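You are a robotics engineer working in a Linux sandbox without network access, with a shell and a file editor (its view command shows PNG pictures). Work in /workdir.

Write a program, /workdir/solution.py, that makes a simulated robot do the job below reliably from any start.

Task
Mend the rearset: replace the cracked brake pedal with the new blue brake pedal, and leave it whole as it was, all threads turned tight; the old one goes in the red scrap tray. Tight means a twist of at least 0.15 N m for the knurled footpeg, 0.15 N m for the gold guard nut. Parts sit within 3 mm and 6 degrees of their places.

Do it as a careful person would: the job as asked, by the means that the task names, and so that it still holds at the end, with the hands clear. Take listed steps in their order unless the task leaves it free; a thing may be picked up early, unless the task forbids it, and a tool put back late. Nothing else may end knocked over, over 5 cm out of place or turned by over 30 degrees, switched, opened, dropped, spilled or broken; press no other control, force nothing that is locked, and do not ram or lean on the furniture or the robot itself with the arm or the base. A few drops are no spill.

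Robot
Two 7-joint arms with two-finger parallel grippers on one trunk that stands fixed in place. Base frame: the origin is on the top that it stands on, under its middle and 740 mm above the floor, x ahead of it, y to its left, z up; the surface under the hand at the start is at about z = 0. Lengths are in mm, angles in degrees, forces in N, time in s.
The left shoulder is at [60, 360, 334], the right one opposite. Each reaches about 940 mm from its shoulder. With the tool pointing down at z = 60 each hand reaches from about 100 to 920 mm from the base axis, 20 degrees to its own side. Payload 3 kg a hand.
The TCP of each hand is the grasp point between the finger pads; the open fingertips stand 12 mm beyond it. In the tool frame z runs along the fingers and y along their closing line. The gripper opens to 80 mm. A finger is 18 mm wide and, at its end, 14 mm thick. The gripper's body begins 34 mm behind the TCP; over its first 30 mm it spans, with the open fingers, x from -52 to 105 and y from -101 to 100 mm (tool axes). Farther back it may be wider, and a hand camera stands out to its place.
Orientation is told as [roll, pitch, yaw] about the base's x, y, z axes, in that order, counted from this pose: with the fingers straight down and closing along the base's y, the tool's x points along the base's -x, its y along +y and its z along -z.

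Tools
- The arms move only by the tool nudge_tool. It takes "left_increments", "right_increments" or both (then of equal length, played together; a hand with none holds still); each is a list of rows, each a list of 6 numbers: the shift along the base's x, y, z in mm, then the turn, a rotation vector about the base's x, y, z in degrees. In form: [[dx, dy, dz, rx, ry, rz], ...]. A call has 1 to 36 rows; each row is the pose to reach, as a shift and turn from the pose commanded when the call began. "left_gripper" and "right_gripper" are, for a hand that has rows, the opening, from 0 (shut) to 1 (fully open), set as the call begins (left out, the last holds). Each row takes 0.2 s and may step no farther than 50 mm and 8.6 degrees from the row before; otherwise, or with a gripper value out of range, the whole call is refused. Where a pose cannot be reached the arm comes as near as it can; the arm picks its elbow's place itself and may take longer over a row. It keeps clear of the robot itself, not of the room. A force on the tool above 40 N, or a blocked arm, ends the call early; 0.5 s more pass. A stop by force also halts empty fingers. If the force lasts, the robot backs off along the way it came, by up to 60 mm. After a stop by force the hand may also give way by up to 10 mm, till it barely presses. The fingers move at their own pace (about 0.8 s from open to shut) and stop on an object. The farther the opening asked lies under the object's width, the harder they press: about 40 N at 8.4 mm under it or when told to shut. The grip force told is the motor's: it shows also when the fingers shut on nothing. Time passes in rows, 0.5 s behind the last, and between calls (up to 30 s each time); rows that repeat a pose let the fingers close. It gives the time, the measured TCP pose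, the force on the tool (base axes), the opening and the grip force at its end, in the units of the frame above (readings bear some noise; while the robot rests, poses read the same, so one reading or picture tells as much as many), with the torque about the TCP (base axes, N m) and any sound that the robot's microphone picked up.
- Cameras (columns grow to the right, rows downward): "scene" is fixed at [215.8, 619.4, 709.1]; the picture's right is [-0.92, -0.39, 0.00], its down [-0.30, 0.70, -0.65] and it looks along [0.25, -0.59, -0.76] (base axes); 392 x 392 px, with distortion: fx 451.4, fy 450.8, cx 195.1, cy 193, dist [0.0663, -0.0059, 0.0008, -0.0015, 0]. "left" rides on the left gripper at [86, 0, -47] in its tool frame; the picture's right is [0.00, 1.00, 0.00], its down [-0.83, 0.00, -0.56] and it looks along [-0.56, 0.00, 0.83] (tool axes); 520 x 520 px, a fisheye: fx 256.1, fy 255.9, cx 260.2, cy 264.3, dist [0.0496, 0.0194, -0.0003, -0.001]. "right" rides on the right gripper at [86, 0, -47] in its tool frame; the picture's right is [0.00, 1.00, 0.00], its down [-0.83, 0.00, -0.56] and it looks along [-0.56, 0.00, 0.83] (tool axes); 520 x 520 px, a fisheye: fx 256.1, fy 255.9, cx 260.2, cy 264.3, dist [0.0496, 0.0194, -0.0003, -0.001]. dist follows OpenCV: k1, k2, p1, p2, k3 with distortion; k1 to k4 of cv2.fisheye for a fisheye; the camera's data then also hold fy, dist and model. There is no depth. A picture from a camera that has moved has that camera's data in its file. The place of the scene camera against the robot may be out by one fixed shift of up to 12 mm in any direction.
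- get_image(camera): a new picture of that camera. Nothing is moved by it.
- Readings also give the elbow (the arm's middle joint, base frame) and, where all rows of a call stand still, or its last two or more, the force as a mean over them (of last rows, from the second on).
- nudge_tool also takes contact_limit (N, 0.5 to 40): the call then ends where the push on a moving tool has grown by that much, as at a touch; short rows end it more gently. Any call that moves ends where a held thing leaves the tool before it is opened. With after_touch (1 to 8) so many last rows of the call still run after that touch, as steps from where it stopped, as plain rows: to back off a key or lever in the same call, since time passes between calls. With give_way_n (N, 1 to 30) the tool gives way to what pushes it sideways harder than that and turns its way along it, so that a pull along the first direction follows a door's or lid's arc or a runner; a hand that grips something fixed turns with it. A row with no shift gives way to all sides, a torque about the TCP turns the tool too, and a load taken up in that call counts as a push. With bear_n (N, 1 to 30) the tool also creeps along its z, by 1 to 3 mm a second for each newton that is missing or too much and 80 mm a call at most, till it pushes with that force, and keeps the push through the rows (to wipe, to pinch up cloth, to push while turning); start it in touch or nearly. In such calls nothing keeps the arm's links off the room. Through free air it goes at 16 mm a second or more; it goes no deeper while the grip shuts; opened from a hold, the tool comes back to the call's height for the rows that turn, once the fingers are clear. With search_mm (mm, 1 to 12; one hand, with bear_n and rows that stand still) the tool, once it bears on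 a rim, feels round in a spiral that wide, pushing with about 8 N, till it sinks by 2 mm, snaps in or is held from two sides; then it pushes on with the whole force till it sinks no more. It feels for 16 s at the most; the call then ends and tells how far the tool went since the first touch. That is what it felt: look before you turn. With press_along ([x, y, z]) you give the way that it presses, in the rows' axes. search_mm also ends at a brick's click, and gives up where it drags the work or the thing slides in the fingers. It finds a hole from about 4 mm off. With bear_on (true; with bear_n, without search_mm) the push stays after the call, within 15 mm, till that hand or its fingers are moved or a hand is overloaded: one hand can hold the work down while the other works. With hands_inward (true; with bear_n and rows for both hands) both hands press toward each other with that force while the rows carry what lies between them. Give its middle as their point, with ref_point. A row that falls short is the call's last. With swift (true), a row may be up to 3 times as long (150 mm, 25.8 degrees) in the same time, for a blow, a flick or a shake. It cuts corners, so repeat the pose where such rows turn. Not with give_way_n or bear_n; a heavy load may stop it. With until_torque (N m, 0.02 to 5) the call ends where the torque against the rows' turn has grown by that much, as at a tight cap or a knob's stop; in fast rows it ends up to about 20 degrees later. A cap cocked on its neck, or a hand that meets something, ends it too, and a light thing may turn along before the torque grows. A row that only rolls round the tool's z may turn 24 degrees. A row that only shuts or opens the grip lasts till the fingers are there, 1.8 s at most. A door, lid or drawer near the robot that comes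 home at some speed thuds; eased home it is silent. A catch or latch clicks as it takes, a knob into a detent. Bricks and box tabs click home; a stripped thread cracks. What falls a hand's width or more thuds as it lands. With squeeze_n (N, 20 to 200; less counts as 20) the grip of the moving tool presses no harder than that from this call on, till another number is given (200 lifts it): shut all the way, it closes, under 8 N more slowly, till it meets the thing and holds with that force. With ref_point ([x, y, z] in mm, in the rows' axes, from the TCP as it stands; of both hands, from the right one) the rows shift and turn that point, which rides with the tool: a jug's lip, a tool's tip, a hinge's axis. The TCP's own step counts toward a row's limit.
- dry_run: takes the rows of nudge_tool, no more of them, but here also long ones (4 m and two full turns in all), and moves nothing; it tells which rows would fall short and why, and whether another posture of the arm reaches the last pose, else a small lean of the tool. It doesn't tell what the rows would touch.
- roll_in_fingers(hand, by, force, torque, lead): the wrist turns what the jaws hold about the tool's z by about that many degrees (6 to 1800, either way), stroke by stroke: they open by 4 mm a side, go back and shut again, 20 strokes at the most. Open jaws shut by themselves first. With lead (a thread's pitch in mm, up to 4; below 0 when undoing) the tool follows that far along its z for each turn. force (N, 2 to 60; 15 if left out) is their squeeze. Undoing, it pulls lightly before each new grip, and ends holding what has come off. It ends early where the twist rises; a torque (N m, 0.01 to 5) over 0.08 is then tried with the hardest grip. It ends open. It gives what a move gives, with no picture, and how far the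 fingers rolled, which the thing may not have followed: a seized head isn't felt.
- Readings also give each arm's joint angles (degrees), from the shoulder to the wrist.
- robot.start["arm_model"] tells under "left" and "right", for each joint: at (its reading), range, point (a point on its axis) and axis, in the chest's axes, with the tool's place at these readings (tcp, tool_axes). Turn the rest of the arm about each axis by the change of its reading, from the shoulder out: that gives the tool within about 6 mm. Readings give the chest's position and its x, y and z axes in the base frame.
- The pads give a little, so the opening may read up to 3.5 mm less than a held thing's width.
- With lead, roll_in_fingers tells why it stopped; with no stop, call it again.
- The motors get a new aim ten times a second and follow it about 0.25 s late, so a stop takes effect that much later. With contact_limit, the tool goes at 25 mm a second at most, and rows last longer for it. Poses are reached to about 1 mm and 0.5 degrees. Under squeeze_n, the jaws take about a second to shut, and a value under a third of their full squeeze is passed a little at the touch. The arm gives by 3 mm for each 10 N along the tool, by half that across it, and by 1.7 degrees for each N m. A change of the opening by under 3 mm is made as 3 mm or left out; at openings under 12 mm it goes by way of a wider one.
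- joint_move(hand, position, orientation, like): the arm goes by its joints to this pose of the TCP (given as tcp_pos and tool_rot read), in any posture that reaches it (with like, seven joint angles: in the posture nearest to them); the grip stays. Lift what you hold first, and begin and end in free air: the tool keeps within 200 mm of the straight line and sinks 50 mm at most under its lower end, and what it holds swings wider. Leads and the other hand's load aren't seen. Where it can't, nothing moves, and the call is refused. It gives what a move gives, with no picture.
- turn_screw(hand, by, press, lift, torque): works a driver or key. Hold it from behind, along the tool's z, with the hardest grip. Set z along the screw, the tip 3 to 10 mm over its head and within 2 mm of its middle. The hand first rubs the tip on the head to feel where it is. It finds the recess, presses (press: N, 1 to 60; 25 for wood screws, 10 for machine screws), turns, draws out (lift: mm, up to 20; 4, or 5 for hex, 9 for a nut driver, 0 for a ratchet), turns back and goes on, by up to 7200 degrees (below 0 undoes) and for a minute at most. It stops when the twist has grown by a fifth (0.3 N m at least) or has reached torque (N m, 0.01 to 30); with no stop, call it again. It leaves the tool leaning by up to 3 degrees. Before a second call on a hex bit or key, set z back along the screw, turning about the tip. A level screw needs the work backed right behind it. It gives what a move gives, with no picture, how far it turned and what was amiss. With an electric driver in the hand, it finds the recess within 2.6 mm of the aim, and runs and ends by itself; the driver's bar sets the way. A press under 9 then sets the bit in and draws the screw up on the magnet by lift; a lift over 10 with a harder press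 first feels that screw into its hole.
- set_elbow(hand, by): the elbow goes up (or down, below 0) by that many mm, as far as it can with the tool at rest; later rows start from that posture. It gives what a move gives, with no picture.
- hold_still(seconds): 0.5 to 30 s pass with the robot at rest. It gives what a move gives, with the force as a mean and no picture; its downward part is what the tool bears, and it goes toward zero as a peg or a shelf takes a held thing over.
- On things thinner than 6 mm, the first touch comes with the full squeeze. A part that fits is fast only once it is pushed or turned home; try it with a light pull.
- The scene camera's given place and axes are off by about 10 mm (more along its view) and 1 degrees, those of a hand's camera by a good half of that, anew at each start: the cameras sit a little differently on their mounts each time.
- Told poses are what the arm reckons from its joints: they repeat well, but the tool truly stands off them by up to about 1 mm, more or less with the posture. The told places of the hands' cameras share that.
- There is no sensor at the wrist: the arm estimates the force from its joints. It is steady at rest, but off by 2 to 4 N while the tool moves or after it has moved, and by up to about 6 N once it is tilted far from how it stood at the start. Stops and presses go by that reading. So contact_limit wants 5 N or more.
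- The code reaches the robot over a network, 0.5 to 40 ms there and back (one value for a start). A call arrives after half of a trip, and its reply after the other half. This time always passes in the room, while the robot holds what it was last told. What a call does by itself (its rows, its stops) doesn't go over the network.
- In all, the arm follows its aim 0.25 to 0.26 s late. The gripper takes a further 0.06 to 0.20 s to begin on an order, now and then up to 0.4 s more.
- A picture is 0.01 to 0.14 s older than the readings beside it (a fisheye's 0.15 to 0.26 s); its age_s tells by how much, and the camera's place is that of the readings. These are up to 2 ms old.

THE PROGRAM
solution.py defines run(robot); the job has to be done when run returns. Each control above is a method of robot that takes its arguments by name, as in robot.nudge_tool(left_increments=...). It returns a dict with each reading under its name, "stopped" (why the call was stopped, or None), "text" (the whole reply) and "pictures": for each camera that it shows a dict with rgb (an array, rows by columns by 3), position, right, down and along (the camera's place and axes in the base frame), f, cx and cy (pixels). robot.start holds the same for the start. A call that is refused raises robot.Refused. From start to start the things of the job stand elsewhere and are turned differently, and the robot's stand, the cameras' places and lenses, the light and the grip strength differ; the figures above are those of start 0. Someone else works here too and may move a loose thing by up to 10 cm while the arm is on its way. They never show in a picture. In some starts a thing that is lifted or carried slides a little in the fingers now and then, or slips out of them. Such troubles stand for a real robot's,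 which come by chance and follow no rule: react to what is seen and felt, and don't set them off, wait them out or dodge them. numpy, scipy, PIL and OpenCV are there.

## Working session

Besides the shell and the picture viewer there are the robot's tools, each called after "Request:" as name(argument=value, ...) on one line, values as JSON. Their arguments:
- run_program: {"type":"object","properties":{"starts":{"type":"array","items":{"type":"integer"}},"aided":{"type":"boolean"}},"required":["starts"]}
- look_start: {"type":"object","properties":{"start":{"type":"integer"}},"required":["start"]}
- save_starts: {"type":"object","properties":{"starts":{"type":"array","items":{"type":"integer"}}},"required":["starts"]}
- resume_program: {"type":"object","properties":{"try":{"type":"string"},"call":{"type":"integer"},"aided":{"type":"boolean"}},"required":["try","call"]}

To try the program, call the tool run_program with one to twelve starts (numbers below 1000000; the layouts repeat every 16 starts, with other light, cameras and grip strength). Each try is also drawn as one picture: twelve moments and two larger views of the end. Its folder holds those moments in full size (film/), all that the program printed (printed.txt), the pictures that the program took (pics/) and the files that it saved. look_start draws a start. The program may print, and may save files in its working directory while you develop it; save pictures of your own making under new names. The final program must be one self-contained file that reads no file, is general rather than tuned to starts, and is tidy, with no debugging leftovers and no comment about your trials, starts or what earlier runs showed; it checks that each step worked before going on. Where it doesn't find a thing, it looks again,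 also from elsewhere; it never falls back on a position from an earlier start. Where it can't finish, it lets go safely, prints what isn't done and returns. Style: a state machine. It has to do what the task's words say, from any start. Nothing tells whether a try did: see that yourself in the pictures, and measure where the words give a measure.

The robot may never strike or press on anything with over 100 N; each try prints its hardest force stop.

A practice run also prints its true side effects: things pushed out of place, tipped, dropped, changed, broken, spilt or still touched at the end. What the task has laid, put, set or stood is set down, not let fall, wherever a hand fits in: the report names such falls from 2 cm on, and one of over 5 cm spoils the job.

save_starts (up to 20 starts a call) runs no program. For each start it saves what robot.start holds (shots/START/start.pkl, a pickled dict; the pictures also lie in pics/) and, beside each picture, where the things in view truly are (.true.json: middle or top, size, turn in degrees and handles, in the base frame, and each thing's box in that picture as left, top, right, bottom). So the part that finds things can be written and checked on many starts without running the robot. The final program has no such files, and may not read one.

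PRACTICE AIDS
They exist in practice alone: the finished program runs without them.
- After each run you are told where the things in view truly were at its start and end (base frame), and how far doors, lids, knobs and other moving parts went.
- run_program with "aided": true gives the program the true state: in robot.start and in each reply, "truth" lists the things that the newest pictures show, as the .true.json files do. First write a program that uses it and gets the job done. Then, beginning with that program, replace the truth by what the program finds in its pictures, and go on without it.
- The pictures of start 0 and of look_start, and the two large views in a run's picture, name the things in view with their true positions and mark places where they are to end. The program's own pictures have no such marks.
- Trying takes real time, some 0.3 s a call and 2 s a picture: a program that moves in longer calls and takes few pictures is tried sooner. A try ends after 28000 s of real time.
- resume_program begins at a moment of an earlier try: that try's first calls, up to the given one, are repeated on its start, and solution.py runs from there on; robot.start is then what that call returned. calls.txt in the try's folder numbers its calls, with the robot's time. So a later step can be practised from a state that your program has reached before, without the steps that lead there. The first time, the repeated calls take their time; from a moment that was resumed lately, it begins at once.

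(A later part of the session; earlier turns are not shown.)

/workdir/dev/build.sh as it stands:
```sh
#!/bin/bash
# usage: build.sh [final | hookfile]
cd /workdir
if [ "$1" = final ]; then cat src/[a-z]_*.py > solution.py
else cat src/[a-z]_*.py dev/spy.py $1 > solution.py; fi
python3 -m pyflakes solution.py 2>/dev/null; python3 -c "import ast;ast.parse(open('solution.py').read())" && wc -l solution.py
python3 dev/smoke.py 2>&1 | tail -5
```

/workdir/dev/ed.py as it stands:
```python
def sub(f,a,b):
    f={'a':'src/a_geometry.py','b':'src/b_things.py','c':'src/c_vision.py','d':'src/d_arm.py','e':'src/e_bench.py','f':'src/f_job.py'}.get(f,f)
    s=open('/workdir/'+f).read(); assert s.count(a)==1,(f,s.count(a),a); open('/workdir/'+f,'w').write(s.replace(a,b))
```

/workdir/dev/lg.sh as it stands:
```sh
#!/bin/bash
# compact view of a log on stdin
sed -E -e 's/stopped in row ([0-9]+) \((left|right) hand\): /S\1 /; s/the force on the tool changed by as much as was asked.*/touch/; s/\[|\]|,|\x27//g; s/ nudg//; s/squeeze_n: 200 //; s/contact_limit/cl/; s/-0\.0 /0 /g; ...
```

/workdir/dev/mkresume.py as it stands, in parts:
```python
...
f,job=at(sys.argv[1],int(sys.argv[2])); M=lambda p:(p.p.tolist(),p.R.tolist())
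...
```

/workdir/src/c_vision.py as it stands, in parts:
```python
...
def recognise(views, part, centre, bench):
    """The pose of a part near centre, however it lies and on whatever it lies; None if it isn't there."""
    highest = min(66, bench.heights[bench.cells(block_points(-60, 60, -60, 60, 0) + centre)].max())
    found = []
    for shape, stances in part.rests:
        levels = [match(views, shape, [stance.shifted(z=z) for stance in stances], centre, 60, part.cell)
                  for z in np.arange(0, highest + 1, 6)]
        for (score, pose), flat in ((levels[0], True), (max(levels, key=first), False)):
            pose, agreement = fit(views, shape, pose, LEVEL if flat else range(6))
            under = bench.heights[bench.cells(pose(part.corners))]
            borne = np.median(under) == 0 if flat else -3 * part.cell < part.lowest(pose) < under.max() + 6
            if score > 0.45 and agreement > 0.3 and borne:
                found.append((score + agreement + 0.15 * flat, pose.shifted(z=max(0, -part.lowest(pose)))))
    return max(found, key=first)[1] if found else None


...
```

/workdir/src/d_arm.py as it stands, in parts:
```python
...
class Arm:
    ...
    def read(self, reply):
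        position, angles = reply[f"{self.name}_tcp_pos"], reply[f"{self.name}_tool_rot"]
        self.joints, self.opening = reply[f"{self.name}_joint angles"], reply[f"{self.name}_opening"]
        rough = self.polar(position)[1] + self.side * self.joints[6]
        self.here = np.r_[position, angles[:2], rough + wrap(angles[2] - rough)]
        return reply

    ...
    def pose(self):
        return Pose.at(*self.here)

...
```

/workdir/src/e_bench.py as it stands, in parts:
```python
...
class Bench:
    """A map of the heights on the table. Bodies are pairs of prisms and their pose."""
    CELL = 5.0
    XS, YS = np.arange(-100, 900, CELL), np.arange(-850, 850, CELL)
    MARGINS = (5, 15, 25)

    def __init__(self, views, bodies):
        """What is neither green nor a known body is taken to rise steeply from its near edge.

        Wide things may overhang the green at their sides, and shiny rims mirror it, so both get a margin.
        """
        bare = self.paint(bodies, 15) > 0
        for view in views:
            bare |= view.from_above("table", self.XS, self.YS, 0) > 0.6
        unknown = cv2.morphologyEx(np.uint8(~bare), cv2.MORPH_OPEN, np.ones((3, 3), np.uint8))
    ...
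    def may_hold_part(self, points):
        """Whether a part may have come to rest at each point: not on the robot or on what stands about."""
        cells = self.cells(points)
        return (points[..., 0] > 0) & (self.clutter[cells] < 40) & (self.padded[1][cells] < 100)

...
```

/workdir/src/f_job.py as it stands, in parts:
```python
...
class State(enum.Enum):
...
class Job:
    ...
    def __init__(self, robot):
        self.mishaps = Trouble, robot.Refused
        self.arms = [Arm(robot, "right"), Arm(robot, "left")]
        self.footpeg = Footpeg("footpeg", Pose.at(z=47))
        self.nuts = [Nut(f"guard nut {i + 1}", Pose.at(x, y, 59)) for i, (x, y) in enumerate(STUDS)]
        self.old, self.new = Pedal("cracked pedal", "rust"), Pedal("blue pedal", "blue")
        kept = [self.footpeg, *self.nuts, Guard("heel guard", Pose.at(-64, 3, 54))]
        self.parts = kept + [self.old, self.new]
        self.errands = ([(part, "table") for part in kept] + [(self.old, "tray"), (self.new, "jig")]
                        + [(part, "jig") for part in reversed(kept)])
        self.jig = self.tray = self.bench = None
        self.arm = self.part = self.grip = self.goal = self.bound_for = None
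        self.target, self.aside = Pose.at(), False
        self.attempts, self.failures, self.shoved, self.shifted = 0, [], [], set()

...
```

```bash
cd /workdir && cat > /tmp/e.py <<'EOF'
exec(open('dev/ed.py').read())
sub('c', "if score > 0.45 and agreement > 0.3 and borne:", "if score > 0.45 and agreement > 0.3 and borne and bench.may_hold_part(pose(part.middle)):")
sub('f', "self.mishaps = Trouble, robot.Refused", "self.mishaps = Trouble, robot.Refused, ValueError, cv2.error")
EOF
python3 /tmp/e.py; dev/build.sh final; cat dev/e2e.py | head -60; cat dev/mc.py | head -60; nproc
```

```text
1581 solution.py
smoke ok
"""Whole state machine, kinematics only; one loose thing is moved by up to 10 cm."""
__name__='x'
exec(open('/workdir/dev/offline.py').read())
import warnings,collections; warnings.simplefilter('ignore')
seed=int(sys.argv[1]); far=float(sys.argv[2]); find0=find; find=lambda v,*a,**k: v.pose if isinstance(v,Part) else find0(v,*a,**k)
import builtins; ims=[]; okc=0
for n,run in enumerate(sys.argv[3:]):
    rng=np.random.default_rng(seed*100+n); f,job=setup(run); out=[]; t0=time.time()
    job.new.pose=job.new.pose.moved(np.r_[rng.normal(0,2,2),0,0,0,rng.normal(0,1)]); extra=[(job.new.body,job.new.pose,(0,200,255))]
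    print=lambda *a: out.append('<%s>'%' '.join(map(str,a)).replace('the ','')[:40])
    for a in job.arms: a.look=lambda: None
    job.single_out=lambda part,view: part
    job.find_tray=lambda: job.look_down_on(job.tray.p)
    def uns():
        a=job.arm; a.go(a.aim(a.twisted(a.here[:3]+[0,0,8],110))); job.grip=Grip(Pose.at(z=job.part.grips[0].hand.p[2]),job.grip.width); return State.LIFT
    def down():
        a=job.arm; a.go(a.aim(job.goal*job.grip.hand)); out.append(a.name[0].upper()+job.part.name[:2]+'>'+job.bound_for[:2]+'%.0f'%max(p[2] for p in f.paths[-40:]))
        if job.bound_for!='jig': extra.append((job.part.body,job.goal,(255,60,60)))
        return State.RELEASE
    victim=[job.parts[rng.choice([0,1,2,3,5,5,5])]]; sight=job.sight; shove=job.shove
    def sight2():
        p=job.part
        if victim and p is victim[0] and p.place=='table' and far:
            victim.pop(); job.bench.set(job.bodies(without=p))
            for _ in range(200):
                q=p.pose.shifted(*Pose.at(yaw=rng.uniform(0,360))([rng.uniform(40,far),0,0]))
                if job.bench.room[job.bench.cells(q(p.corners))].min()>8: p.pose=q; break
            out.append('MOVED'); extra.append((p.body,p.pose,(255,0,255))); return State.PLAN
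        return sight()
    def shove2():
        push=min(job.shoves(job.part),key=first,default=None); shove(); out.append('SHOVE')
        d=push[3]; job.part.pose=job.part.pose.shifted(*d*(1-8/np.linalg.norm(d))); return State.SEARCH
    def search():
        job.part.place='table'; return State.PLAN
    job.unscrew=uns; job.out_of_place=lambda parts: []; job.inspect=lambda: State.DONE; job.lay=job.mount=down; job.sight=sight2; job.search=search; job.shove=shove2; job.ATTEMPTS=30; job.survey=lambda: State.PLAN
    job.run(); ok=not job.errands; okc+=ok
    odd=[k+('x%d'%v if v>1 else '') for k,v in collections.Counter(o for o in out if o[0] in '<S').items()]
    if odd or time.time()-t0>15: builtins.print('L%d'%(int(run[9:])%16),'OK' if ok else 'FAIL','%.0fs'%(time.time()-t0),sum('>' in o[1:5] for o in out),' '.join(odd),flush=True)
    if not ok: ims.append(picture(job,f,extra))
builtins.print(okc,'of',n+1)
if ims: sheet(ims,3,'/tmp/e2e_%d.png'%seed)
"""Monte Carlo: a part lies somewhere near the jig; can the planner get it on?"""
__name__='x'
exec(open('/workdir/dev/offline.py').read())
import warnings,collections; warnings.simplefilter('ignore')
kind=sys.argv[1]; N=int(sys.argv[2]); rng=np.random.default_rng(1)
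RUNS=['019_start%d'%s for s in (32,33,34,35,37,38,39,41,43,44,45,46)]+['017_start%d'%s for s in (4,8,26,15)]
res=collections.Counter(); ims=[]; T=[]
for run in RUNS:
    f,job=setup(run); home={p:(p.pose,p.place) for p in job.parts}; err=list(job.errands)
    for k in range(N):
        for p,(a,b) in home.items(): p.pose,p.place=a,b
        part={'peg':job.footpeg,'nut':job.nuts[1],'nutside':job.nuts[1],'nutdown':job.nuts[1],'guard':job.parts[3],'guarddown':job.parts[3],'pedal':job.new,'pedalside':job.new,'pegup':job.footpeg}[kind]
        for p in job.parts[:4]:
            if p is part: break
            job.errands=[(p,'table')]; job.plan(); hand=p.pose*job.grip.hand
            p.pose=job.goal_for(p,'table',job.arm,job.grip,job.arm.twisted(hand.p,30) if p.pitch else hand)[1]; p.place='table'
        if part is job.new: job.old.place='lost'
        job.bench.set(job.bodies(without=part))
        st=part.rests[{'peg':1,'guarddown':1,'nutside':1,'nutdown':2,'pedalside':1+k%2}.get(kind,0)][1][0]
        while True:
            pose=(Pose.at(yaw=rng.uniform(0,360))*st); c=pose(part.corners.mean(0)); w=job.jig([0,60,0])+rng.normal(0,110,3)
            pose=pose.shifted(*(w-c)[:2])
            if job.bench.heights[job.bench.cells(np.vstack([pose(part.corners),w]))].max()==0: break
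        part.pose=pose; part.place='table' if pose.tilt<1 else 'astray'; want='jig' if pose.tilt<1 else 'table'; out=[]; extra=[(part.body,pose,(255,0,0))]; t0=time.time(); f.paths=[]
        for step in range(5):
            job.errands=[(part,want)]
            try:
                while (nx:=job.plan()) is State.PLAN: pass
                if nx is State.SHOVE:
                    push=min(job.shoves(job.part),key=first,default=None)
                    if not push: raise Trouble()
                    d=push[3]; job.part.pose=job.part.pose.shifted(*d*(1-8/np.linalg.norm(d))); out.append('P'); continue
            except Trouble: out.append('X'); break
            p=job.part; hand=p.pose*job.grip.hand; bad=job.bench.rise_needed(hand(job.grip.fingers))>0
            p.place='hand'; job.arm.here=job.arm.aim(hand.shifted(z=12)); f.h[job.arm.name]=job.arm.here.copy(); job.arm.opening=f.op[job.arm.name]=job.grip.width
            try: job.carry()
            except Trouble as e: out.append('C:%s'%str(e)[:20]); break
            out.append(('o' if p is not part else 's' if job.aside else 'r')+'!'*int(bad))
            p.pose=job.goal; p.place='table'; extra.append((p.body,p.pose,(255,255,0)))
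            if p is part and (job.bound_for=='jig' or (want=='table' and job.goal.tilt<part.tipping)): break
            if job.goal.tilt>p.tipping: p.place='astray'
        if len(sys.argv)>3: print(run,out,round(time.time()-t0,1),flush=True)
        res[' '.join(out)]+=1; T.append(time.time()-t0)
        if out[-1][0] in 'XCo' and len(ims)<12: part.place='astray'; ims.append(picture(job,f,extra)[60:260,80:420])
print(kind,dict(res.most_common()),'cpu mean %.1f max %.1f'%(np.mean(T),max(T)))
if ims: sheet(ims,3,'/tmp/mc_%s.png'%kind)
2
```

```bash
cd /workdir && cat > /tmp/e.py <<'EOF'
exec(open('dev/ed.py').read())
sub('c', " and borne and bench.may_hold_part(pose(part.middle)):", " and borne and np.median(under) < bench.LEDGE:")
sub('e', "    MARGINS = (5, 15, 25)\n", "    MARGINS = (5, 15, 25)\n    LEDGE = 100.0  # nothing that is higher bears a fallen part\n")
sub('e', "(self.padded[1][cells] < 100)", "(self.padded[1][cells] < self.LEDGE)")
EOF
python3 /tmp/e.py; dev/build.sh final; (time python3 dev/e2e.py 1 100 $(cat dev/all16)) > /tmp/e1.txt 2>&1 & cd /workdir; sleep 5; (time python3 dev/e2e.py 2 100 $(cat dev/all16)) > /tmp/e2.txt 2>&1; wait; cat /tmp/e1.txt /tmp/e2.txt
```

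```text
1582 solution.py
smoke ok
16 of 16

real	1m30.786s
user	1m29.918s
sys	0m0.365s
16 of 16

real	1m31.554s
user	1m30.738s
sys	0m0.302s
```

```bash
cd /workdir && (for k in peg nut guard pedal; do timeout 280 python3 dev/mc.py $k 2; done) > /tmp/m1.txt 2>&1 & cd /workdir; (for k in nutside guarddown pedalside; do timeout 280 python3 dev/mc.py $k 2; done) > /tmp/m2.txt 2>&1; wait; cat /tmp/m1.txt /tmp/m2.txt
```

```text
peg {'s r': 10, 'P s r': 9, 'o s! r': 3, 'o s r': 2, 'P X': 2, 's! r': 2, 'r': 1, 'o P s r': 1, 'P P s r': 1, 'o P P X': 1} cpu mean 1.7 max 7.9
nut {'r': 16, 'r!': 4, 's r': 2, 'P r': 2, 's! r': 1, 'X': 1, 'o s! r': 1, 'o s r': 1, 'P X': 1, 'o r!': 1, 'o r': 1, 'o! r': 1} cpu mean 0.5 max 1.8
guard {'s r': 12, 'P P X': 3, 'o s r': 2, 'P s r': 2, 'o P s r': 2, 'o! o s! r': 1, 'o P P r!': 1, 'o! s r': 1, 'o o P s r': 1, 'P P P P P': 1, 'o P P P P': 1, 'P X': 1, 'P r': 1, 'r': 1, 'r!': 1, 'P P P P X': 1} cpu mean 1.0 max 3.5
pedal {'s r': 25, 'r': 5, 'P s r': 1, 'X': 1} cpu mean 0.5 max 2.2
nutside {'r': 11, 's r': 5, 'P r': 4, 'o r': 3, 'X': 2, 'o P r': 1, 'o s r': 1, 'o P s r': 1, 's s s s s': 1, 'P s r': 1, 'r!': 1, 'o! P P s! r': 1} cpu mean 1.2 max 8.7
guarddown {'P s s s s': 3, 'o s r': 3, 's s s s s': 3, 'P s r': 3, 'o P s s s': 2, 'o P P P X': 2, 'X': 2, 'P s! s s s': 2, 'o s! r': 2, 'P P P P s': 1, 'o o P s r': 1, 'o s s s s': 1, 'o! o s s s': 1, 'P P P P P': 1, 'o! P s s s': 1, 'P P P o s': 1, 's r': 1, 'P P P X': 1, 'o P r': 1} cpu mean 4.2 max 15.5
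pedalside {'r': 13, 's r': 10, 'o r': 2, 'C:there is no clear wa': 2, 'o o s! r': 1, 'P P P P X': 1, 'o s r': 1, 'P s r': 1, 'P P X': 1} cpu mean 1.1 max 6.2
```

```bash
cd /workdir && cat dev/at.py dev/x_drag.py dev/story.py | head -80; grep -n "DROP\|FAILED" runs/056_start134/log.txt runs/056_start139/log.txt runs/056_start141/log.txt
```

```text
"""at(run, n): the job as it stood at the first picture after call n."""
__name__='x'
exec(open('/workdir/dev/offline.py').read())
import warnings; warnings.simplefilter('ignore')
def at(run,n):
    f,job=setup(run); m=next(m for m in metas(run) if m['n']>=n)
    for p in job.parts: p.pose=UP(m['poses'][p.name][0]); p.place=m['poses'][p.name][1]
    job.arm=next(a for a in job.arms if a.name==m['cam']); job.arm.here=f.h[m['cam']]=m['here'].copy(); job.part=next(p for p in job.parts if p.name==m['part'])
    return f,job
def holds(job,part,n=8):
    job.bench.set(job.bodies(without=part)); a,b=part.grips_at(part.pose); print('grips',len(a),len(b)); H=[]
    for arm in job.arms:
        for g in [*a,*b]:
            h=part.pose*g.hand; H.append((round(min(9999,job.ease(part,part.place,arm,g,h)+g.cost)),arm.name,g in a,P(h),'strain',round(min(9999,arm.strain(h))),'palm',round(job.bench.rise_needed(h(arm.palm_points(h)))),'fing',round(job.bench.rise_needed(h(g.fingers))),'c',round(g.cost),'st',round(g.stance.tilt)))
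    for h in sorted(H,key=lambda h:(h[0],h[5]))[:n]: print(*h)

def run(robot):
    np.set_printoptions(suppress=True)
    if "truth" not in robot.start and "time_s" not in robot.start: return
    arm = min((Arm(robot, n) for n in ("left", "right")), key=lambda a: a.here[2]); n = arm.name
    key, yaw, way, length, top = ("heel", 90, 8, 70, 8) if n == "right" else ("footpeg", 180, 180, 50, 13)
    def truth(tag):
        r = robot.hold_still(seconds=0.5); t = next((t for t in robot.get_image(camera=n).get("truth", []) if "centre" in t and key in t["name"]), None)
        print(tag, r[n + "_tcp_pos"], r[n + "_force"], t and (t["centre"], t["yaw"], t["tilt"], t["foot_top_z"])); return t
    arm.jaws(0)
    for k in range(2):
        t = truth("at"); c = t["centre"]
        hand = Pose.at(c[0], c[1], c[2] + top + 12, yaw=yaw)
        if abs(arm.twist(hand)) > 140: hand = Pose.at(*hand.p, yaw=yaw + 180)
        arm.go(arm.at_height(170)); arm.go(arm.aim(hand.shifted(z=170 - hand.p[2]))); arm.go(arm.aim(hand.shifted(z=40)))
        print(arm.lower(hand, 8, 12)); truth("down")
        end = arm.here + np.r_[Pose.at(yaw=way)([length, 0, 0]), 0, 0, 0]
        print(arm.play(arm.route(arm.here, end, 4), bear_n=6)[:200]); truth("dragged")
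        arm.go(arm.at_height(arm.here[2] + 45), step=15)
    truth("end")
import sys,re,math
for run in sys.argv[1:]:
    print('\n==',run,end=''); st=None; on=False; lastT=None; n=0; prev=None
    for i,l in enumerate(open('/workdir/runs/%s/log.txt'%run)):
        out=None
        if l.startswith('DROP'): print('\n%d'%i,re.sub(r'\s+',' ',l.split('[')[0][5:]+'z'+l.split('[')[1].split()[2]),end=' '); on=True
        elif re.match(r'[A-Z]+ .*t=',l): st=l.split()[0]; out='SHOVE' if st=='SHOVE' else None
        elif l.startswith('FAILED'): out='FAILED'
        elif l.startswith('TROUBLE') and l[8]!='-': out='<'+l[8:].strip().replace('the ','')[:22]+'>'
        elif l.startswith('   =') and on:
            v=[eval(x) for x in re.findall(r'\[.*?\]',l)]; w=l.split(' pose')[0].split()
            if st=='SEARCH': out='%s(%s)'%(w[-1][:3],','.join('%.0f'%x for x in v[0]))
            if st=='PLAN': out=w[1][0].upper()+w[-2][:2]+('a' if 'aside' in l else '')
            if st=='CARRY': out='>'+l.split()[-3][:2]
        if out and on and out!=prev: print(out,end=' '); prev=out
runs/056_start134/log.txt:112:DROP footpeg call 108 [440. -91. 130.   0.   0.  -0.] jig [ 97. 194. 130.]
runs/056_start134/log.txt:211:DROP guard nut 1 call 181 [360.  90.  98.   0.  -0. 225.] jig [-94. 141.  98.]
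runs/056_start134/log.txt:350:DROP heel guard call 268 [262.  79. 108.   0.  -0. 114.] jig [-97.  42. 108.]
runs/056_start134/log.txt:694:FAILED heel guard
runs/056_start134/log.txt:720:DROP cracked pedal call 590 [269.  90. 136.  -0.   0.  49.] jig [-106.   51.  136.]
runs/056_start139/log.txt:113:DROP footpeg call 109 [369.  44. 141.  -0.   0.  10.] jig [-78. 145. 141.]
runs/056_start141/log.txt:115:DROP footpeg call 111 [175. -64. 142.  -0.  -0. -10.] jig [  1.  -0. 142.]
runs/056_start141/log.txt:468:DROP guard nut 1 call 394 [252.   5. 137.  -0.   0.  -0.] jig [-81.  62. 137.]
runs/056_start141/log.txt:1171:FAILED guard nut 1
runs/056_start141/log.txt:1291:DROP heel guard call 1141 [350.  69. 143.  -0.   0. -63.] jig [-162.  147.  143.]
```

```bash
cd /workdir && sed -n 345,375p runs/056_start134/log.txt | dev/lg.sh 160; python3 dev/mkresume.py 056_start134 277 420; cat >> dev/h_resume.py <<'EOF'
    g = job.parts[3]; job.errands = [(g, "table")]; job.inspect = lambda: State.DONE
    g.place, job.part, job.grip = "lost", g, g.grips[0]
    for a in job.arms: a.resting = a is not job.arm
EOF
dev/build.sh dev/h_resume.py
```

```text
CARRY heel guard t=541
 265 542 R 2x0 0 14.3 0 0 0 -> 228.2 41.1 108 0.1 -0.1 98.6 F -0.2 -0.8 0 op 11.3 j 12 13 51 149 -24 25 -15 
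 266 544 R 2x16.1 19.5 0.2 0 0 7.4 -> 244.5 60.9 108.5 0 -0.1 105.8 F -0.7 -1.1 0.1 op 11.3 j 13 17 49 144 -28 28 -20 
 267 544 R 2x16.5 18.8 -0.3 0 0.1 7.6 {gripper: 0.39} -> 261.3 79.3 108.4 0 -0.1 113.5 F -1.1 -1.3 0.9 op 31.3 j 14 21 48 139 -31 30 -26 
 268 546 R 1x0 0 0 0 0 0 {gripper: 0} -> 261.5 79.4 108.4 0.1 -0.1 113.5 F -1.4 -1.2 0.8 op 0 j 14 21 48 139 -31 30 -26 
DROP heel guard call 268 262. 79. 108. 0. -0. 114. jig -97. 42. 108.
TROUBLE -
 T heel 245 129 19 80 tilt 160 -7 46 inhand 51.9 -4.8 -89.5 -33.5
RECOVER heel guard t=546
 269 547 R 1x0 0 0 0 0 0 {gripper: 0.37} -> 261.5 79.4 108.4 0.1 -0.1 113.5 F -1.3 -1.3 0.8 op 29 j 14 21 48 139 -31 30 -26 
 270 548 R 4x0 0 45 0 0 0 -> 260.6 79.2 153.2 0.1 -0.1 113.5 F 0.9 -0.3 -0.3 op 29 j 6 13 58 140 -19 34 -34 
 T heel 245 129 19 80 tilt 160 -7 46 inhand 51.7 -5.8 -134.3 -33.5
PLAN heel guard t=548
 = right heel guard lost pose 261.59 79.1 0 0 0 -66.5 grip -0.31 0 18.8 0 -0.1 180 goal 440 230 0 0 0 0 table cpu 0
SEARCH heel guard t=548
 271 549 R 2x0 0 2.8 0 0 0 -> 260.3 79.3 155.2 0 -0.1 113.5 F 1 -0.5 -0.5 op 29 j 5 12 58 140 -18 35 -35 
 272 551 R 8x0.2 7 0.8 -0.1 -0.1 48.8 -> 260.9 86.6 156.9 -0.1 0.1 162.4 F 0.6 -1.9 0.5 op 29 j -3 19 67 138 -29 38 -76 
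 274 PIC right
 275 556 R 16x46 14.6 0 0 0.1 -110 -> 307.2 101.3 156.8 0.2 0.1 52 F -0.8 -1.1 0.7 op 29 j 19 16 42 132 -17 37 22 
 277 PIC right
 = right heel guard astray pose 218.67 117.87 26.72 -177.01 -17.73 79.93 grip -0.31 0 18.8 0 -0.1 180 goal 440 230 0 0 0 0 table cpu 1.8
 T heel 245 129 19 80 tilt 160 -7 46 inhand -16.1 65.6 -138.1 27.9
PLAN heel guard t=557
 = right heel guard astray pose 218.67 117.87 26.72 -177.01 -17.73 79.93 grip -0.31 0 18.8 0 -0.1 180 aside goal 440 230 0 0 0 0 table cpu 0
SHOVE heel guard t=557
 278 560 R 1x0 0 0 0 0 0 {gripper: 0} -> 307.2 101.3 156.8 0.2 0.1 52.1 F -0.8 -1.1 0.7 op 0 j 19 16 42 132 -17 37 22 
 279 566 R 23x-91.1 39.7 0 0.2 -0.1 163.3 -> 216.2 140.8 156.6 0.1 0.1 -144.5 F 1.1 -1.2 -0.1 op 0 j 3 34 70 129 -46 48 -112 
 280 567 R 7x-26.2 8 0.2 0 0.1 44.5 -> 189.4 148.8 156.9 0 -0.3 -99.6 F 1.3 -1.1 -0.1 op 0 j 3 42 74 128 -53 53 -149 
 281 569 R 4x0.6 0 -93.3 0.3 -0.1 -0.4 -> 190 148.7 63.3 0 -0.3 -100.1 F -0.8 -1.7 1.2 op 0 j 14 48 59 126 -64 46 -143 
 282 571 R 8x0 0.1 -31.7 0.3 -0.1 0.1 {cl: 9} -> 190.6 149.3 42.8 0.2 0.2 -100.1 F -0.5 -0.7 -0.4 op 0 j 15 50 57 125 -67 44 -141 S8 touch
 283 572 R 2x0 0 3 0 0 0 -> 190.7 149.1 44.8 0.2 0.2 -100.1 F -0.6 -1.3 -0.3 op 0 j 15 50 57 126 -67 45 -141 
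1670 solution.py
smoke ok
```

Request:
resume_program(try="056_start134", call=277, aided=true)

```text
start 134: the program ran to its end; ended at 1021 s after 267 calls; force stops 0; side effects: none; picture: runs/059_start134/film.png
truly, at the start (base frame, mm): blue brake pedal middle [306.0, -228.0, 23.0], turned -139.0 degrees; heel guard middle [255.0, 32.0, 64.0], turned -82.0 degrees; knurled footpeg middle [235.0, -22.0, 87.0], turned -82.0 degrees; gold guard nut middle [270.0, 57.0, 66.0], turned -82.0 degrees; gold guard nut middle [283.0, 9.0, 66.0], turned -82.0 degrees; cracked brake pedal middle [236.0, -61.0, 53.0], turned -82.0 degrees; red scrap tray top [260.0, 224.0, 4.0], turned -82.0 degrees; rearset leaflet middle [580.0, -72.0, 133.0], turned -84.0 degrees; awning degreaser can middle [557.0, 509.0, 107.0], turned -82.0 degrees; awning silicone spray can middle [695.0, -441.0, 107.0], turned -82.0 degrees; red scrap tray middle [260.0, 224.0, 15.0], turned -82.0 degrees; awning copper paste tin middle [576.0, -463.0, 34.0], turned -82.0 degrees; steel drip pan middle [384.0, 484.0, 10.0], turned -82.0 degrees; steel drip pan middle [521.0, -466.0, 10.0], turned -82.0 degrees
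truly, at the end (base frame, mm): blue brake pedal middle [306.0, -227.0, 23.0], turned -138.0 degrees; heel guard middle [403.0, -232.0, 10.0], turned 1.0 degrees; knurled footpeg middle [403.0, -85.0, 40.0], turned 20.0 degrees; gold guard nut middle [407.0, 61.0, 8.0], turned -37.0 degrees; gold guard nut middle [420.0, 190.0, 8.0], turned 157.0 degrees; cracked brake pedal middle [236.0, -61.0, 53.0], turned -81.0 degrees; red scrap tray top [261.0, 224.0, 4.0], turned -82.0 degrees; red scrap tray middle [261.0, 224.0, 15.0], turned -82.0 degrees; rearset leaflet middle [580.0, -72.0, 133.0], turned -84.0 degrees; awning degreaser can middle [557.0, 509.0, 107.0], turned -82.0 degrees; steel drip pan middle [384.0, 484.0, 10.0], turned -82.0 degrees
grasp: jaws shut to 0.0 mm on guard nut 1 | carry: left arm can't reach its aim x2 | dev stop
```

```bash
cd /workdir && grep -v "^  [0-9]" runs/059_start134/log.txt | dev/lg.sh 150 | head -130
```

```text
PLAN heel guard t=557
 = right heel guard lost pose 261.59 79.1 0 0 0 -66.5 grip 0 0 19 0 0 0 goal None None cpu 0
SEARCH heel guard t=557
 = right heel guard astray pose 218.51 117.87 26.48 -177.61 -17.66 79.91 grip 0 0 19 0 0 0 goal None None cpu 1.6
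 T heel 245 129 19 80 tilt 160 -7 46 inhand 26.9 -36.2 -137.6 -82.5
PLAN heel guard t=564
 = right heel guard astray pose 218.51 117.87 26.48 -177.61 -17.66 79.91 grip 0 0 19 0 0 0 aside goal None None cpu 0
SHOVE heel guard t=564
 T heel 282 120 8 75 tilt 174 -6 21 inhand 27.7 85.9 -62.4 -5.1
SEARCH heel guard t=586
 = right heel guard astray pose 255.46 114.27 20.6 -176.32 3.5 75.96 grip 0 0 19 0 0 0 aside goal None None cpu 1.6
 T heel 282 120 8 75 tilt 174 -6 21 inhand 8.5 -5.1 -89.7 -85.9
PLAN heel guard t=594
 = right heel guard astray pose 255.46 114.27 20.6 -176.32 3.5 75.96 grip 0 0 19 0 0 0 goal None None cpu 0
PLAN heel guard t=594
 = right guard nut 1 astray pose 359.57 89.06 0 0 0 -6.52 grip 0 0 13.5 0 0 -165 goal None None cpu 0.3
SIGHT guard nut 1 t=594
 = right guard nut 1 astray pose 359.57 89.06 0 0 0 -6.52 grip 0 0 13.5 0 0 -165 goal None None cpu 0
 T nut 377 81 8 -22 tilt 0 0 15 inhand -94. 0.7 -89.7 177.1
 T nut 421 110 8 158 tilt 0 0 15 inhand -126.1 -41.1 -89.7 -2.9
GRASP guard nut 1 t=594
TROUBLE the jaws shut to 0 mm on the guard nut 1
 T nut 380 88 8 -40 tilt 0 0 15 inhand -20.3 4.4 -6. 131.4
 T nut 421 110 8 158 tilt 0 0 15 inhand -64.1 -11.2 -5.9 -30.6
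RECOVER guard nut 1 t=605
 T nut 380 88 8 -40 tilt 0 0 15 inhand -20.7 4.8 -50.8 131.4
 T nut 421 110 8 158 tilt 0 0 15 inhand -64.5 -10.8 -50.7 -30.6
PLAN guard nut 1 t=608
 = right guard nut 1 lost pose 359.57 89.06 0 0 0 -6.52 grip 0 0 13.5 0 0 -165 goal None None cpu 0
SEARCH guard nut 1 t=608
 = right guard nut 1 table pose 379.56 88.9 0 0 0 -9.8 grip 0 0 13.5 0 0 -165 goal None None cpu 0.8
 T nut 380 88 8 -40 tilt 0 0 15 inhand -17.2 -15.5 -71.9 -86.5
 T nut 421 110 8 158 tilt 0 0 15 inhand 27. -30.1 -72.1 111.5
PLAN guard nut 1 t=619
 = right heel guard astray pose 255.46 114.27 20.6 -176.32 3.5 75.96 grip 0 0 13.5 0 0 -165 aside goal None None cpu 0
SHOVE heel guard t=619
 T heel 347 99 6 32 tilt 168 -14 26 inhand -3.7 -28.9 -63.3 152
SEARCH heel guard t=643
 = right heel guard astray pose 325.06 111.98 20.87 -168.5 4.31 31.98 grip 0 0 13.5 0 0 -165 aside goal None None cpu 1.6
 T heel 347 99 6 32 tilt 168 -14 26 inhand -23.3 -8.7 -91. -16.9
PLAN heel guard t=656
 = right heel guard astray pose 325.06 111.98 20.87 -168.5 4.31 31.98 grip 0 0 13.5 0 0 -165 goal None None cpu 0
PLAN heel guard t=656
 = right guard nut 2 astray pose 420.35 110.73 0 0 0 0 grip 0 0 13.5 0 0 0 goal None None cpu 0.2
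SIGHT guard nut 2 t=656
 = right guard nut 2 astray pose 420.35 110.73 0 0 0 0 grip 0 0 13.5 0 0 0 goal None None cpu 0
 T nut 398 70 8 -26 tilt 0 0 15 inhand -11.6 -66.2 -88.9 -74.9
 T nut 421 110 8 158 tilt 0 0 15 inhand 33.6 -57.2 -88.8 109.1
GRASP guard nut 2 t=656
 = right guard nut 2 astray pose 420.35 110.73 0 0 0 0 grip 0 0 14.2 -0.1 0.1 -0.2 goal None None cpu 0.1
 T nut 398 70 8 -26 tilt 0 0 15 inhand -22.4 -40.5 -6.3 -25.8
 T nut 421 110 8 157 tilt 0 0 15 inhand 0.4 -0.4 -6.2 157.2
LIFT guard nut 2 t=668
 T nut 398 70 8 -26 tilt 0 0 15 inhand -22.2 -40.5 -18. -25.8
 T nut 421 110 19 157 tilt 0 12 27 inhand 0.6 -0.5 -6.9 157.2
CARRY guard nut 2 t=669
 = right guard nut 2 hand pose 420.35 110.73 0 0 0 0 grip 0 0 14.2 -0.1 0.1 -0.2 goal 420 190 0 0 0 0 table cpu 0.1
 T nut 398 70 8 -26 tilt 0 0 15 inhand -21.7 -119.4 -38. -25.8
 T nut 420 189 39 157 tilt 0 31 47 inhand -0.2 -0.4 -6.8 157.2
LAY guard nut 2 t=672
 T nut 398 70 8 -26 tilt 0 0 15 inhand -21.5 -120.9 -6.3 -25.8
 T nut 420 190 8 157 tilt 0 0 15 inhand 0.1 -0.8 -6.1 157.2
RELEASE guard nut 2 t=676
 T nut 398 70 8 -26 tilt 0 0 15 inhand -21.5 -120.2 -51.8 -25.8
 T nut 420 190 8 157 tilt 0 0 15 inhand 0.1 -0.1 -51.6 157.2
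VERIFY guard nut 2 t=679
 = right guard nut 2 table pose 419.49 190.7 0 0 0 0 grip 0 0 14.2 -0.1 0.1 -0.2 goal 420 190 0 0 0 0 table cpu 0.1
 T nut 398 70 8 -26 tilt 0 0 15 inhand -66.9 -120.2 -61.9 -25.8
 T nut 420 190 8 157 tilt 0 0 15 inhand -45.3 -0.1 -61.5 157.2
PLAN guard nut 2 t=683
 = right heel guard astray pose 325.06 111.98 20.87 -168.5 4.31 31.98 grip 0 0 14.2 -0.1 0.1 -0.2 aside goal 420 190 0 0 0 0 table cpu 0
SHOVE heel guard t=683
 T heel 376 102 5 33 tilt 166 -14 23 inhand -7.7 1.5 -67.8 173
SEARCH heel guard t=716
 = left heel guard astray pose 352.8 112.71 20.35 -166 0 32.96 grip 0 0 14.2 -0.1 0.1 -0.2 aside goal 420 190 0 0 0 0 table cpu 1.4
 T heel 376 102 5 33 tilt 166 -14 23 inhand -20.5 8.6 -95.8 63.9
PLAN heel guard t=724
 = left heel guard astray pose 352.8 112.71 20.35 -166 0 32.96 grip 5.8 35.04 -4.66 173.1 -17.5 64.53 aside goal 420 190 0 0 0 0 table cpu 0.1
SIGHT heel guard t=724
 = left heel guard astray pose 352.8 112.71 20.35 -166 0 32.96 grip 5.8 35.04 -4.66 173.1 -17.5 64.53 aside goal 420 190 0 0 0 0 table cpu 0
 T heel 376 102 5 33 tilt 166 -14 23 inhand -20.5 8.6 -95.8 63.9
GRASP heel guard t=724
 = left heel guard astray pose 352.8 112.71 20.35 -166 0 32.96 grip 5.8 35.4 -3.21 173.1 -17.5 64.53 aside goal 420 190 0 0 0 0 table cpu 0.1
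 T heel 375 101 5 32 tilt 166 -14 24 inhand -2.9 12.6 -13. 60.7
LIFT heel guard t=736
 T heel 375 101 16 32 tilt 166 -2 35 inhand -2.2 12.8 -13.2 60.7
CARRY heel guard t=737
 = left heel guard hand pose 352.8 112.71 20.35 -166 0 32.96 grip 5.8 35.4 -3.21 173.1 -17.5 64.53 aside goal 484.09 327.91 20.35 -166 0 62.96 table c
 T heel 509 330 37 62 tilt 166 18 56 inhand -2.8 13.4 -13. 60.9
LAY heel guard t=744
 T heel 509 330 5 62 tilt 166 -14 24 inhand -2.5 12.9 -13.1 60.5
RELEASE heel guard t=748
 T heel 509 330 5 62 tilt 166 -14 23 inhand 19.9 13. -51.7 60.5
VERIFY heel guard t=750
 = left heel guard table pose 484.09 327.91 20.35 -166 0 62.96 grip 5.8 35.4 -3.21 173.1 -17.5 64.53 aside goal 484.09 327.91 20.35 -166 0 62.96 table
 T heel 509 330 5 62 tilt 166 -14 23 inhand 19.9 13. -51.7 60.5
SEARCH heel guard t=750
 = left heel guard astray pose 483.69 328.04 20.35 -166 0 62.17 grip 5.8 35.4 -3.21 173.1 -17.5 64.53 aside goal 484.09 327.91 20.35 -166 0 62.96 tabl
 T heel 509 330 5 62 tilt 166 -14 23 inhand -30.2 -0.5 -78.6 165.9
PLAN heel guard t=759
 = left heel guard astray pose 483.69 328.04 20.35 -166 0 62.17 grip 5.8 35.17 -4.14 172.22 32.15 58.28 goal 484.09 327.91 20.35 -166 0 62.96 table cp
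SIGHT heel guard t=759
 = left heel guard astray pose 483.69 328.04 20.35 -166 0 62.17 grip 5.8 35.17 -4.14 172.22 32.15 58.28 goal 484.09 327.91 20.35 -166 0 62.96 table cp
 T heel 509 330 5 62 tilt 166 -14 23 inhand -30.2 -0.5 -78.6 165.9
GRASP heel guard t=759
 = left heel guard astray pose 483.69 328.04 20.35 -166 0 62.17 grip 5.8 35.55 -2.63 172.22 32.15 58.28 goal 484.09 327.91 20.35 -166 0 62.96 table cp
 T heel 509 329 5 61 tilt 166 -14 24 inhand -11.4 13. -5.8 60.6
LIFT heel guard t=786
 T heel 509 330 15 61 tilt 167 -4 34 inhand -10.5 13.5 -5.9 60.4
CARRY heel guard t=787
TROUBLE the left arm cant reach its aim
 T heel 439 -230 316 -44 tilt 76 260 371 inhand -12.2 12.5 -6.5 91.7
RECOVER heel guard t=802
 T heel 439 -230 341 -44 tilt 76 285 396 inhand -12.3 12.6 -6.7 91.8
CARRY heel guard t=804
TROUBLE the left arm cant reach its aim
 T heel 438 -230 320 -44 tilt 76 265 376 inhand -11.5 12.6 -6.8 91
RECOVER heel guard t=814
 T heel 439 -230 346 -44 tilt 76 290 401 inhand -12.1 13.1 -7. 90.9
CARRY heel guard t=817
 = left heel guard hand pose 483.69 328.04 20.35 -166 0 62.17 grip 5.8 35.55 -2.63 172.22 32.15 58.28 aside goal 425.53 -241.39 75.11 -73.73 28.25 -43
 T heel 439 -231 83 -44 tilt 76 27 138 inhand -11.8 13.4 -6.5 91.1
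LAY heel guard t=825
 T heel 439 -231 51 -44 tilt 76 -5 106 inhand -12.1 13.1 -6.5 90.5
RELEASE heel guard t=830
 T heel 403 -232 10 1 tilt 0 0 20 inhand 77.8 -11.3 -7.4 135.5
VERIFY heel guard t=832
 = left heel guard table pose 425.53 -241.39 75.11 -73.73 28.25 -43.92 grip 5.8 35.55 -2.63 172.22 32.15 58.28 aside goal 425.53 -241.39 75.11 -73.73 
 T heel 403 -232 10 1 tilt 0 0 20 inhand 77.8 -11.3 -7.4 135.5
SEARCH heel guard t=832
```

```bash
cd /workdir && grep -n "SEARCH heel guard t=832" runs/059_start134/log.txt; tail -n +$(grep -n "SEARCH heel guard t=832" runs/059_start134/log.txt | cut -d: -f1) runs/059_start134/log.txt | grep -v "^  [0-9]* [0-9]* [LR] " | dev/lg.sh 150 | head -50; ls runs/059_start134/pics | tail -30; cat dev/pick.py
```

```text
263:SEARCH heel guard t=832
SEARCH heel guard t=832
 153 PIC left
 159 PIC left
 163 PIC left
 168 PIC left
 174 PIC left
 179 PIC left
 184 PIC left
 190 PIC left
 195 PIC left
 200 PIC left
 204 PIC left
 209 PIC left
 217 PIC left
 220 PIC left
 230 PIC right
 234 PIC right
 238 PIC right
 243 PIC right
 247 PIC right
 253 PIC right
 258 PIC right
 262 PIC right
 267 PIC right
 = right heel guard table pose 389.19 -256.75 0 0 0 0.73 grip 5.8 35.55 -2.63 172.22 32.15 58.28 aside goal 425.53 -241.39 75.11 -73.73 28.25 -43.92 t
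 T heel 403 -232 10 1 tilt 0 0 19 inhand -88.1 -233.7 -131.9 -46.8
527_left.json
527_left.png
532_left.json
532_left.png
536_left.json
536_left.png
541_left.json
541_left.png
549_left.json
549_left.png
553_left.json
553_left.png
563_right.json
563_right.png
567_right.json
567_right.png
571_right.json
571_right.png
576_right.json
576_right.png
581_right.json
581_right.png
587_right.json
587_right.png
592_right.json
592_right.png
596_right.json
596_right.png
601_right.json
601_right.png
"""pick.py run:call[:count] ...: montage of the pictures from these calls on"""
exec(open('/workdir/dev/lib.py').read())
ims=[]
for a in sys.argv[1:]:
    run,n,*k=a.split(':'); M=[m for m in metas(run) if m['n']>=int(n)][:int(k[0]) if k else 1]
    ims+=[cv2.resize(cv2.imread(m['file'])[:440,20:500,::-1],None,fx=.8,fy=.8,interpolation=cv2.INTER_AREA) for m in M]; print(run,[m['n'] for m in M])
sheet(ims,4)
```

```bash
cd /workdir && cat dev/lib.py | head -40; cat dev/rec.py | head -30; sed -n 263,290p runs/059_start134/log.txt | dev/lg.sh 140
```

```text
import pickle,time,glob,os,sys
exec(''.join(open(f).read() for f in sorted(glob.glob('/workdir/src/[a-z]_*.py'))))
np.set_printoptions(suppress=True,linewidth=200)
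def load(f,m=None):
    d=pickle.load(open(f,'rb')); v=View(d['pic'],m or Pose.at()); v.d=d; v.rgb=d['pic']['rgb']; return v
def draw(view, prisms, pose, scale=3, box=None, edges=None):
    im = cv2.resize(view.rgb, None, fx=scale, fy=scale, interpolation=cv2.INTER_CUBIC); allp = []
    for pr in prisms:
        uv = view.project(pose(pr.silhouette(pose.inverse()(view.camera.p))[0])); allp.append(uv)
        for p in (uv + 0.5) * scale - 0.5: cv2.circle(im, tuple(np.round(p).astype(int).tolist()), 0 if scale<3 else 1, (255, 255, 0), -1)
    if edges is not None:
        for p in (edges + 0.5) * scale - 0.5: cv2.circle(im, tuple(np.round(p).astype(int).tolist()), 0, (0, 255, 255), -1)
    if box:
        a = np.vstack(allp); c = np.clip((a.min(0) + a.max(0)) / 2, box / 2, 520 - box / 2); x, y = ((c - box / 2) * scale).astype(int)
        im = im[y:y + int(box * scale), x:x + int(box * scale)]
    return im[::-1, ::-1]
def sheet(ims, cols, f="/tmp/m.png"):
    h = max(i.shape[0] for i in ims); w = max(i.shape[1] for i in ims)
    out = np.zeros((h * ((len(ims) + cols - 1) // cols), w * cols, 3), np.uint8)
    for k, i in enumerate(ims): out[k // cols * h:k // cols * h + i.shape[0], k % cols * w:k % cols * w + i.shape[1]] = i
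    cv2.imwrite(f, out[..., ::-1])
def P(p): return p and '(%s %s)'%(p.p.round(2),p.angles.round(2))
def UP(v): return None if v is None else Pose.at(*v)
def metas(run):
    M=pickle.load(open(f'/workdir/runs/{run}/meta.pkl','rb'))
    fs=sorted((f for f in glob.glob(f'/workdir/runs/{run}/pics/*.png') if not os.path.basename(f).startswith('000')),key=lambda f:int(os.path.basename(f).split('_')[0]))
    for m,f in zip(M,fs[-len(M):]): m['file']=f
    return M
def mview(run,m,mount=None):
    rgb=cv2.imread(m['file'])[...,::-1].copy()
    v=View(dict(m['pic'],rgb=rgb),mount or UP(m['mount'])); v.rgb=rgb; v.m=m; return v
def cal(run):
    out={}
    for l in open(f'/workdir/runs/{run}/log.txt'):
        if l.startswith('   cal'):
            n=l.split()[1]; a,b=eval(l[l.index('['):].replace('] [','],[')); out[n]=(UP(a),UP(b))
    return out
"""Benchmark of recognise() on recorded searches. rec.py [k n] [filter]"""
exec(open('/workdir/dev/at.py').read())
import collections
KEY={"footpeg": "footpeg", "heel guard": "heel", "cracked pedal": "cracked", "blue pedal": "blue"}
def episodes():
    E=[]
    for d in sorted(glob.glob('/workdir/runs/0*/meta.pkl')):
        r=d.split('/')[-2]
        if int(r[:3]) not in (16,20,21,23,25) and int(r[:3])<26: continue
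        M=metas(r); seen=[]; i=0
        if M[0]['state']!='survey' or not M[0]['truth'] or 'file' not in M[-1]: print('skip',r); continue
        while i+1<len(M):
            a,b=M[i:i+2]; pa,pb=(Pose.at(*m['here'])([-30,0,0]) for m in (a,b))
            if a['state']==b['state']=='search' and a['cam']==b['cam'] and np.linalg.norm((pa-pb)[:2])<60 and abs(a['here'][5]-b['here'][5])>90:
                i+=2; c=(pa+pb)/2; T=[t for t in (a['truth'] or [])+(b['truth'] or []) if KEY.get(a['part'],'nut') in t['name'] and 'centre' in t]
                if 'nut' in a['part']:
                    o=a['poses']['guard nut %d'%(3-int(a['part'][-1]))][0]; T=[t for t in T if np.linalg.norm(np.subtract(t['centre'],o[:3]))>12]
                t=min(T,key=lambda t:np.linalg.norm(t['centre'][:2]-c[:2]),default=None)
                if t and np.linalg.norm(t['centre'][:2]-c[:2])>90: t=None
                key=(a['part'],np.r_[c[:2]/3,0,0] if t is None else np.r_[t['centre'],t['tilt']])
                if not any(k[0]==key[0] and np.linalg.norm(k[1]-key[1])<8 for k in seen): seen.append(key); E.append((r,a,b,c,t))
            else: i+=1
    return E
if not os.path.exists('/tmp/episodes.pkl'):
    E=episodes(); B={}
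    for r in {e[0] for e in E}: j=setup(r)[1]; B[r]=(j.bench.clutter,[(p.p,p.R) for p in (j.jig,j.tray)])
    pickle.dump((E,B),open('/tmp/episodes.pkl','wb'))
E,B=pickle.load(open('/tmp/episodes.pkl','rb')); job=Job(Fake()); job.bench=Bench([],[])
def one(k):
    r,a,b,c,t=E[k]; job.bench.clutter=B[r][0]; job.jig,job.tray=(Pose(*x) for x in B[r][1])
SEARCH heel guard t=832
 147 833 L 3x0 0 69.3 0 0 0 -> 422.6 -228.1 155.3 0.7 72.1 -134.5 F 1.2 -1.6 1.7 op 79.9 j 63 66 22 56 -76 112 -48 
 148 836 L 11x-82.6 228.1 0.4 -51 51 0.4 -> 340 0 155.7 0 -0.1 -134.7 F 0 -1.6 0.4 op 79.9 j -19 8 70 146 -13 32 -73 
 149 838 L 5x0 0 0 0.1 -0.1 -22.7 -> 340.2 0.2 155.6 0 0 -157.3 F -0.2 -0.8 -0.7 op 79.9 j -23 10 73 145 -17 33 -93 
 150 840 L 8x69.7 -242.5 0.1 0 0 -0.1 -> 409.9 -242.5 155.9 -0.3 0.2 -157.7 F 0.7 0.2 -1.7 op 79.9 j 25 48 45 89 -37 59 -78 
 151 841 L 3x0 0.2 -71.9 -0.4 0.1 0.3 -> 409.9 -242 83.8 0.2 -0.1 -157.2 F -0.5 0.4 -0.3 op 79.9 j 27 54 40 89 -41 53 -76 
 153 PIC left
 154 844 L 4x0 0 91 0 0 0 -> 409.7 -242.9 175.8 0.2 -0.1 -157.2 F -0.3 -0.1 -0.9 op 79.9 j 24 46 46 89 -37 61 -77 
 155 845 L 6x-85.4 -2.4 -0.8 0.2 0 32.9 -> 324.9 -245.2 174.6 0.1 -0.2 -124.2 F 0.2 -0.5 -0.7 op 79.9 j 29 38 43 100 -31 54 -39 
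 156 848 L 12x133 -7.7 0.4 0.2 0.1 76.8 -> 457.7 -252.6 175.3 -0.2 0.3 -47.6 F -1.2 -0.7 -1.4 op 79.9 j 38 45 26 79 -20 61 20 
 157 850 L 3x0.2 -0.3 -50.3 -0.1 -0.4 0.2 -> 458.2 -253 124.5 0 -0.2 -47.6 F -0.5 -0.2 0.2 op 79.9 j 38 50 26 80 -23 56 21 
 159 PIC left
 160 853 L 5x0 0 145.3 0 0 0 -> 457.7 -252.7 270 -0.1 -0.2 -47.6 F -0.5 0.1 -0.4 op 79.9 j 37 40 28 74 -19 70 19 
 161 854 L 2x-5.2 -18.2 0 0.2 0.1 0 -> 452.7 -270.8 270.4 0 -0.2 -47.6 F 0.1 0.4 -0.3 op 79.9 j 40 43 28 69 -19 72 19 
 163 PIC left
 164 857 L 5x-123.2 10.3 -21.6 0.1 0.1 -1.8 -> 329.3 -260.2 248.2 0.2 0.4 -48.9 F 0.4 0.1 -0.7 op 79.9 j 41 30 31 93 -17 62 28 
 165 858 L 4x90.1 4.1 22 -0.4 -0.1 -1.3 -> 420.1 -256.6 270.2 0 -0.1 -50.3 F -0.1 0.2 -2 op 79.9 j 38 36 29 80 -18 68 19 
 166 860 L 6x-0.7 0.5 -186.2 0.1 0.1 0.1 -> 418.7 -255.6 83.9 0 -0.1 -50.3 F -0.1 -0.4 -1.1 op 79.9 j 40 50 25 85 -25 50 23 
 168 PIC left
 169 862 L 2x0 0 20.7 0 0 0 -> 418.6 -256.5 104.8 0 -0.2 -50.3 F -0.1 -0.9 -0.3 op 79.9 j 40 48 25 86 -24 52 22 
 170 863 L 3x-54.5 2.1 0.1 0.2 0.1 -11 -> 364.2 -254 104.6 -0.1 0.1 -61.4 F 1.1 -1.1 -0.2 op 79.9 j 40 44 28 94 -26 49 17 
 171 867 L 15x7.8 10.7 0.3 -0.1 -0.1 -98.8 -> 371.8 -243.5 105.2 -0.1 0.1 -160.2 F -0.3 -0.9 -1.6 op 79.9 j 26 50 44 94 -42 54 -74 
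 172 868 L 2x0.2 0.2 -21.2 -0.1 0.1 0 -> 371.9 -243.4 84.2 -0.1 0.1 -160.1 F 0.3 0.3 -1.3 op 79.9 j 27 52 43 94 -43 52 -74 
 174 PIC left
 175 871 L 7x0 0 245.7 0 0 0 -> 372.7 -243 330 -0.1 0.1 -160.1 F 0.6 -0.2 -1.4 op 79.9 j 21 35 55 85 -29 75 -81 
 176 876 L 23x-32.7 283 0 -0.1 -0.2 160.1 -> 339.6 40.5 328.8 0.2 -0.2 0.3 F 1.1 -1 0 op 79.9 j -1 -31 46 140 24 64 30 
 177 877 L 2x0.4 -0.5 1.2 -0.2 0.2 -0.3 -> 340.1 38.7 330.5 0.2 -0.2 -0.3 F 0.7 -0.6 -0.4 op 79.9 j -1 -31 46 140 24 64 30 
 179 PIC left
```

```bash
cd /workdir && python3 dev/pick.py 059_start134:153:8
```

```text
059_start134 [153, 159, 163, 168, 174, 179, 184, 190]
```

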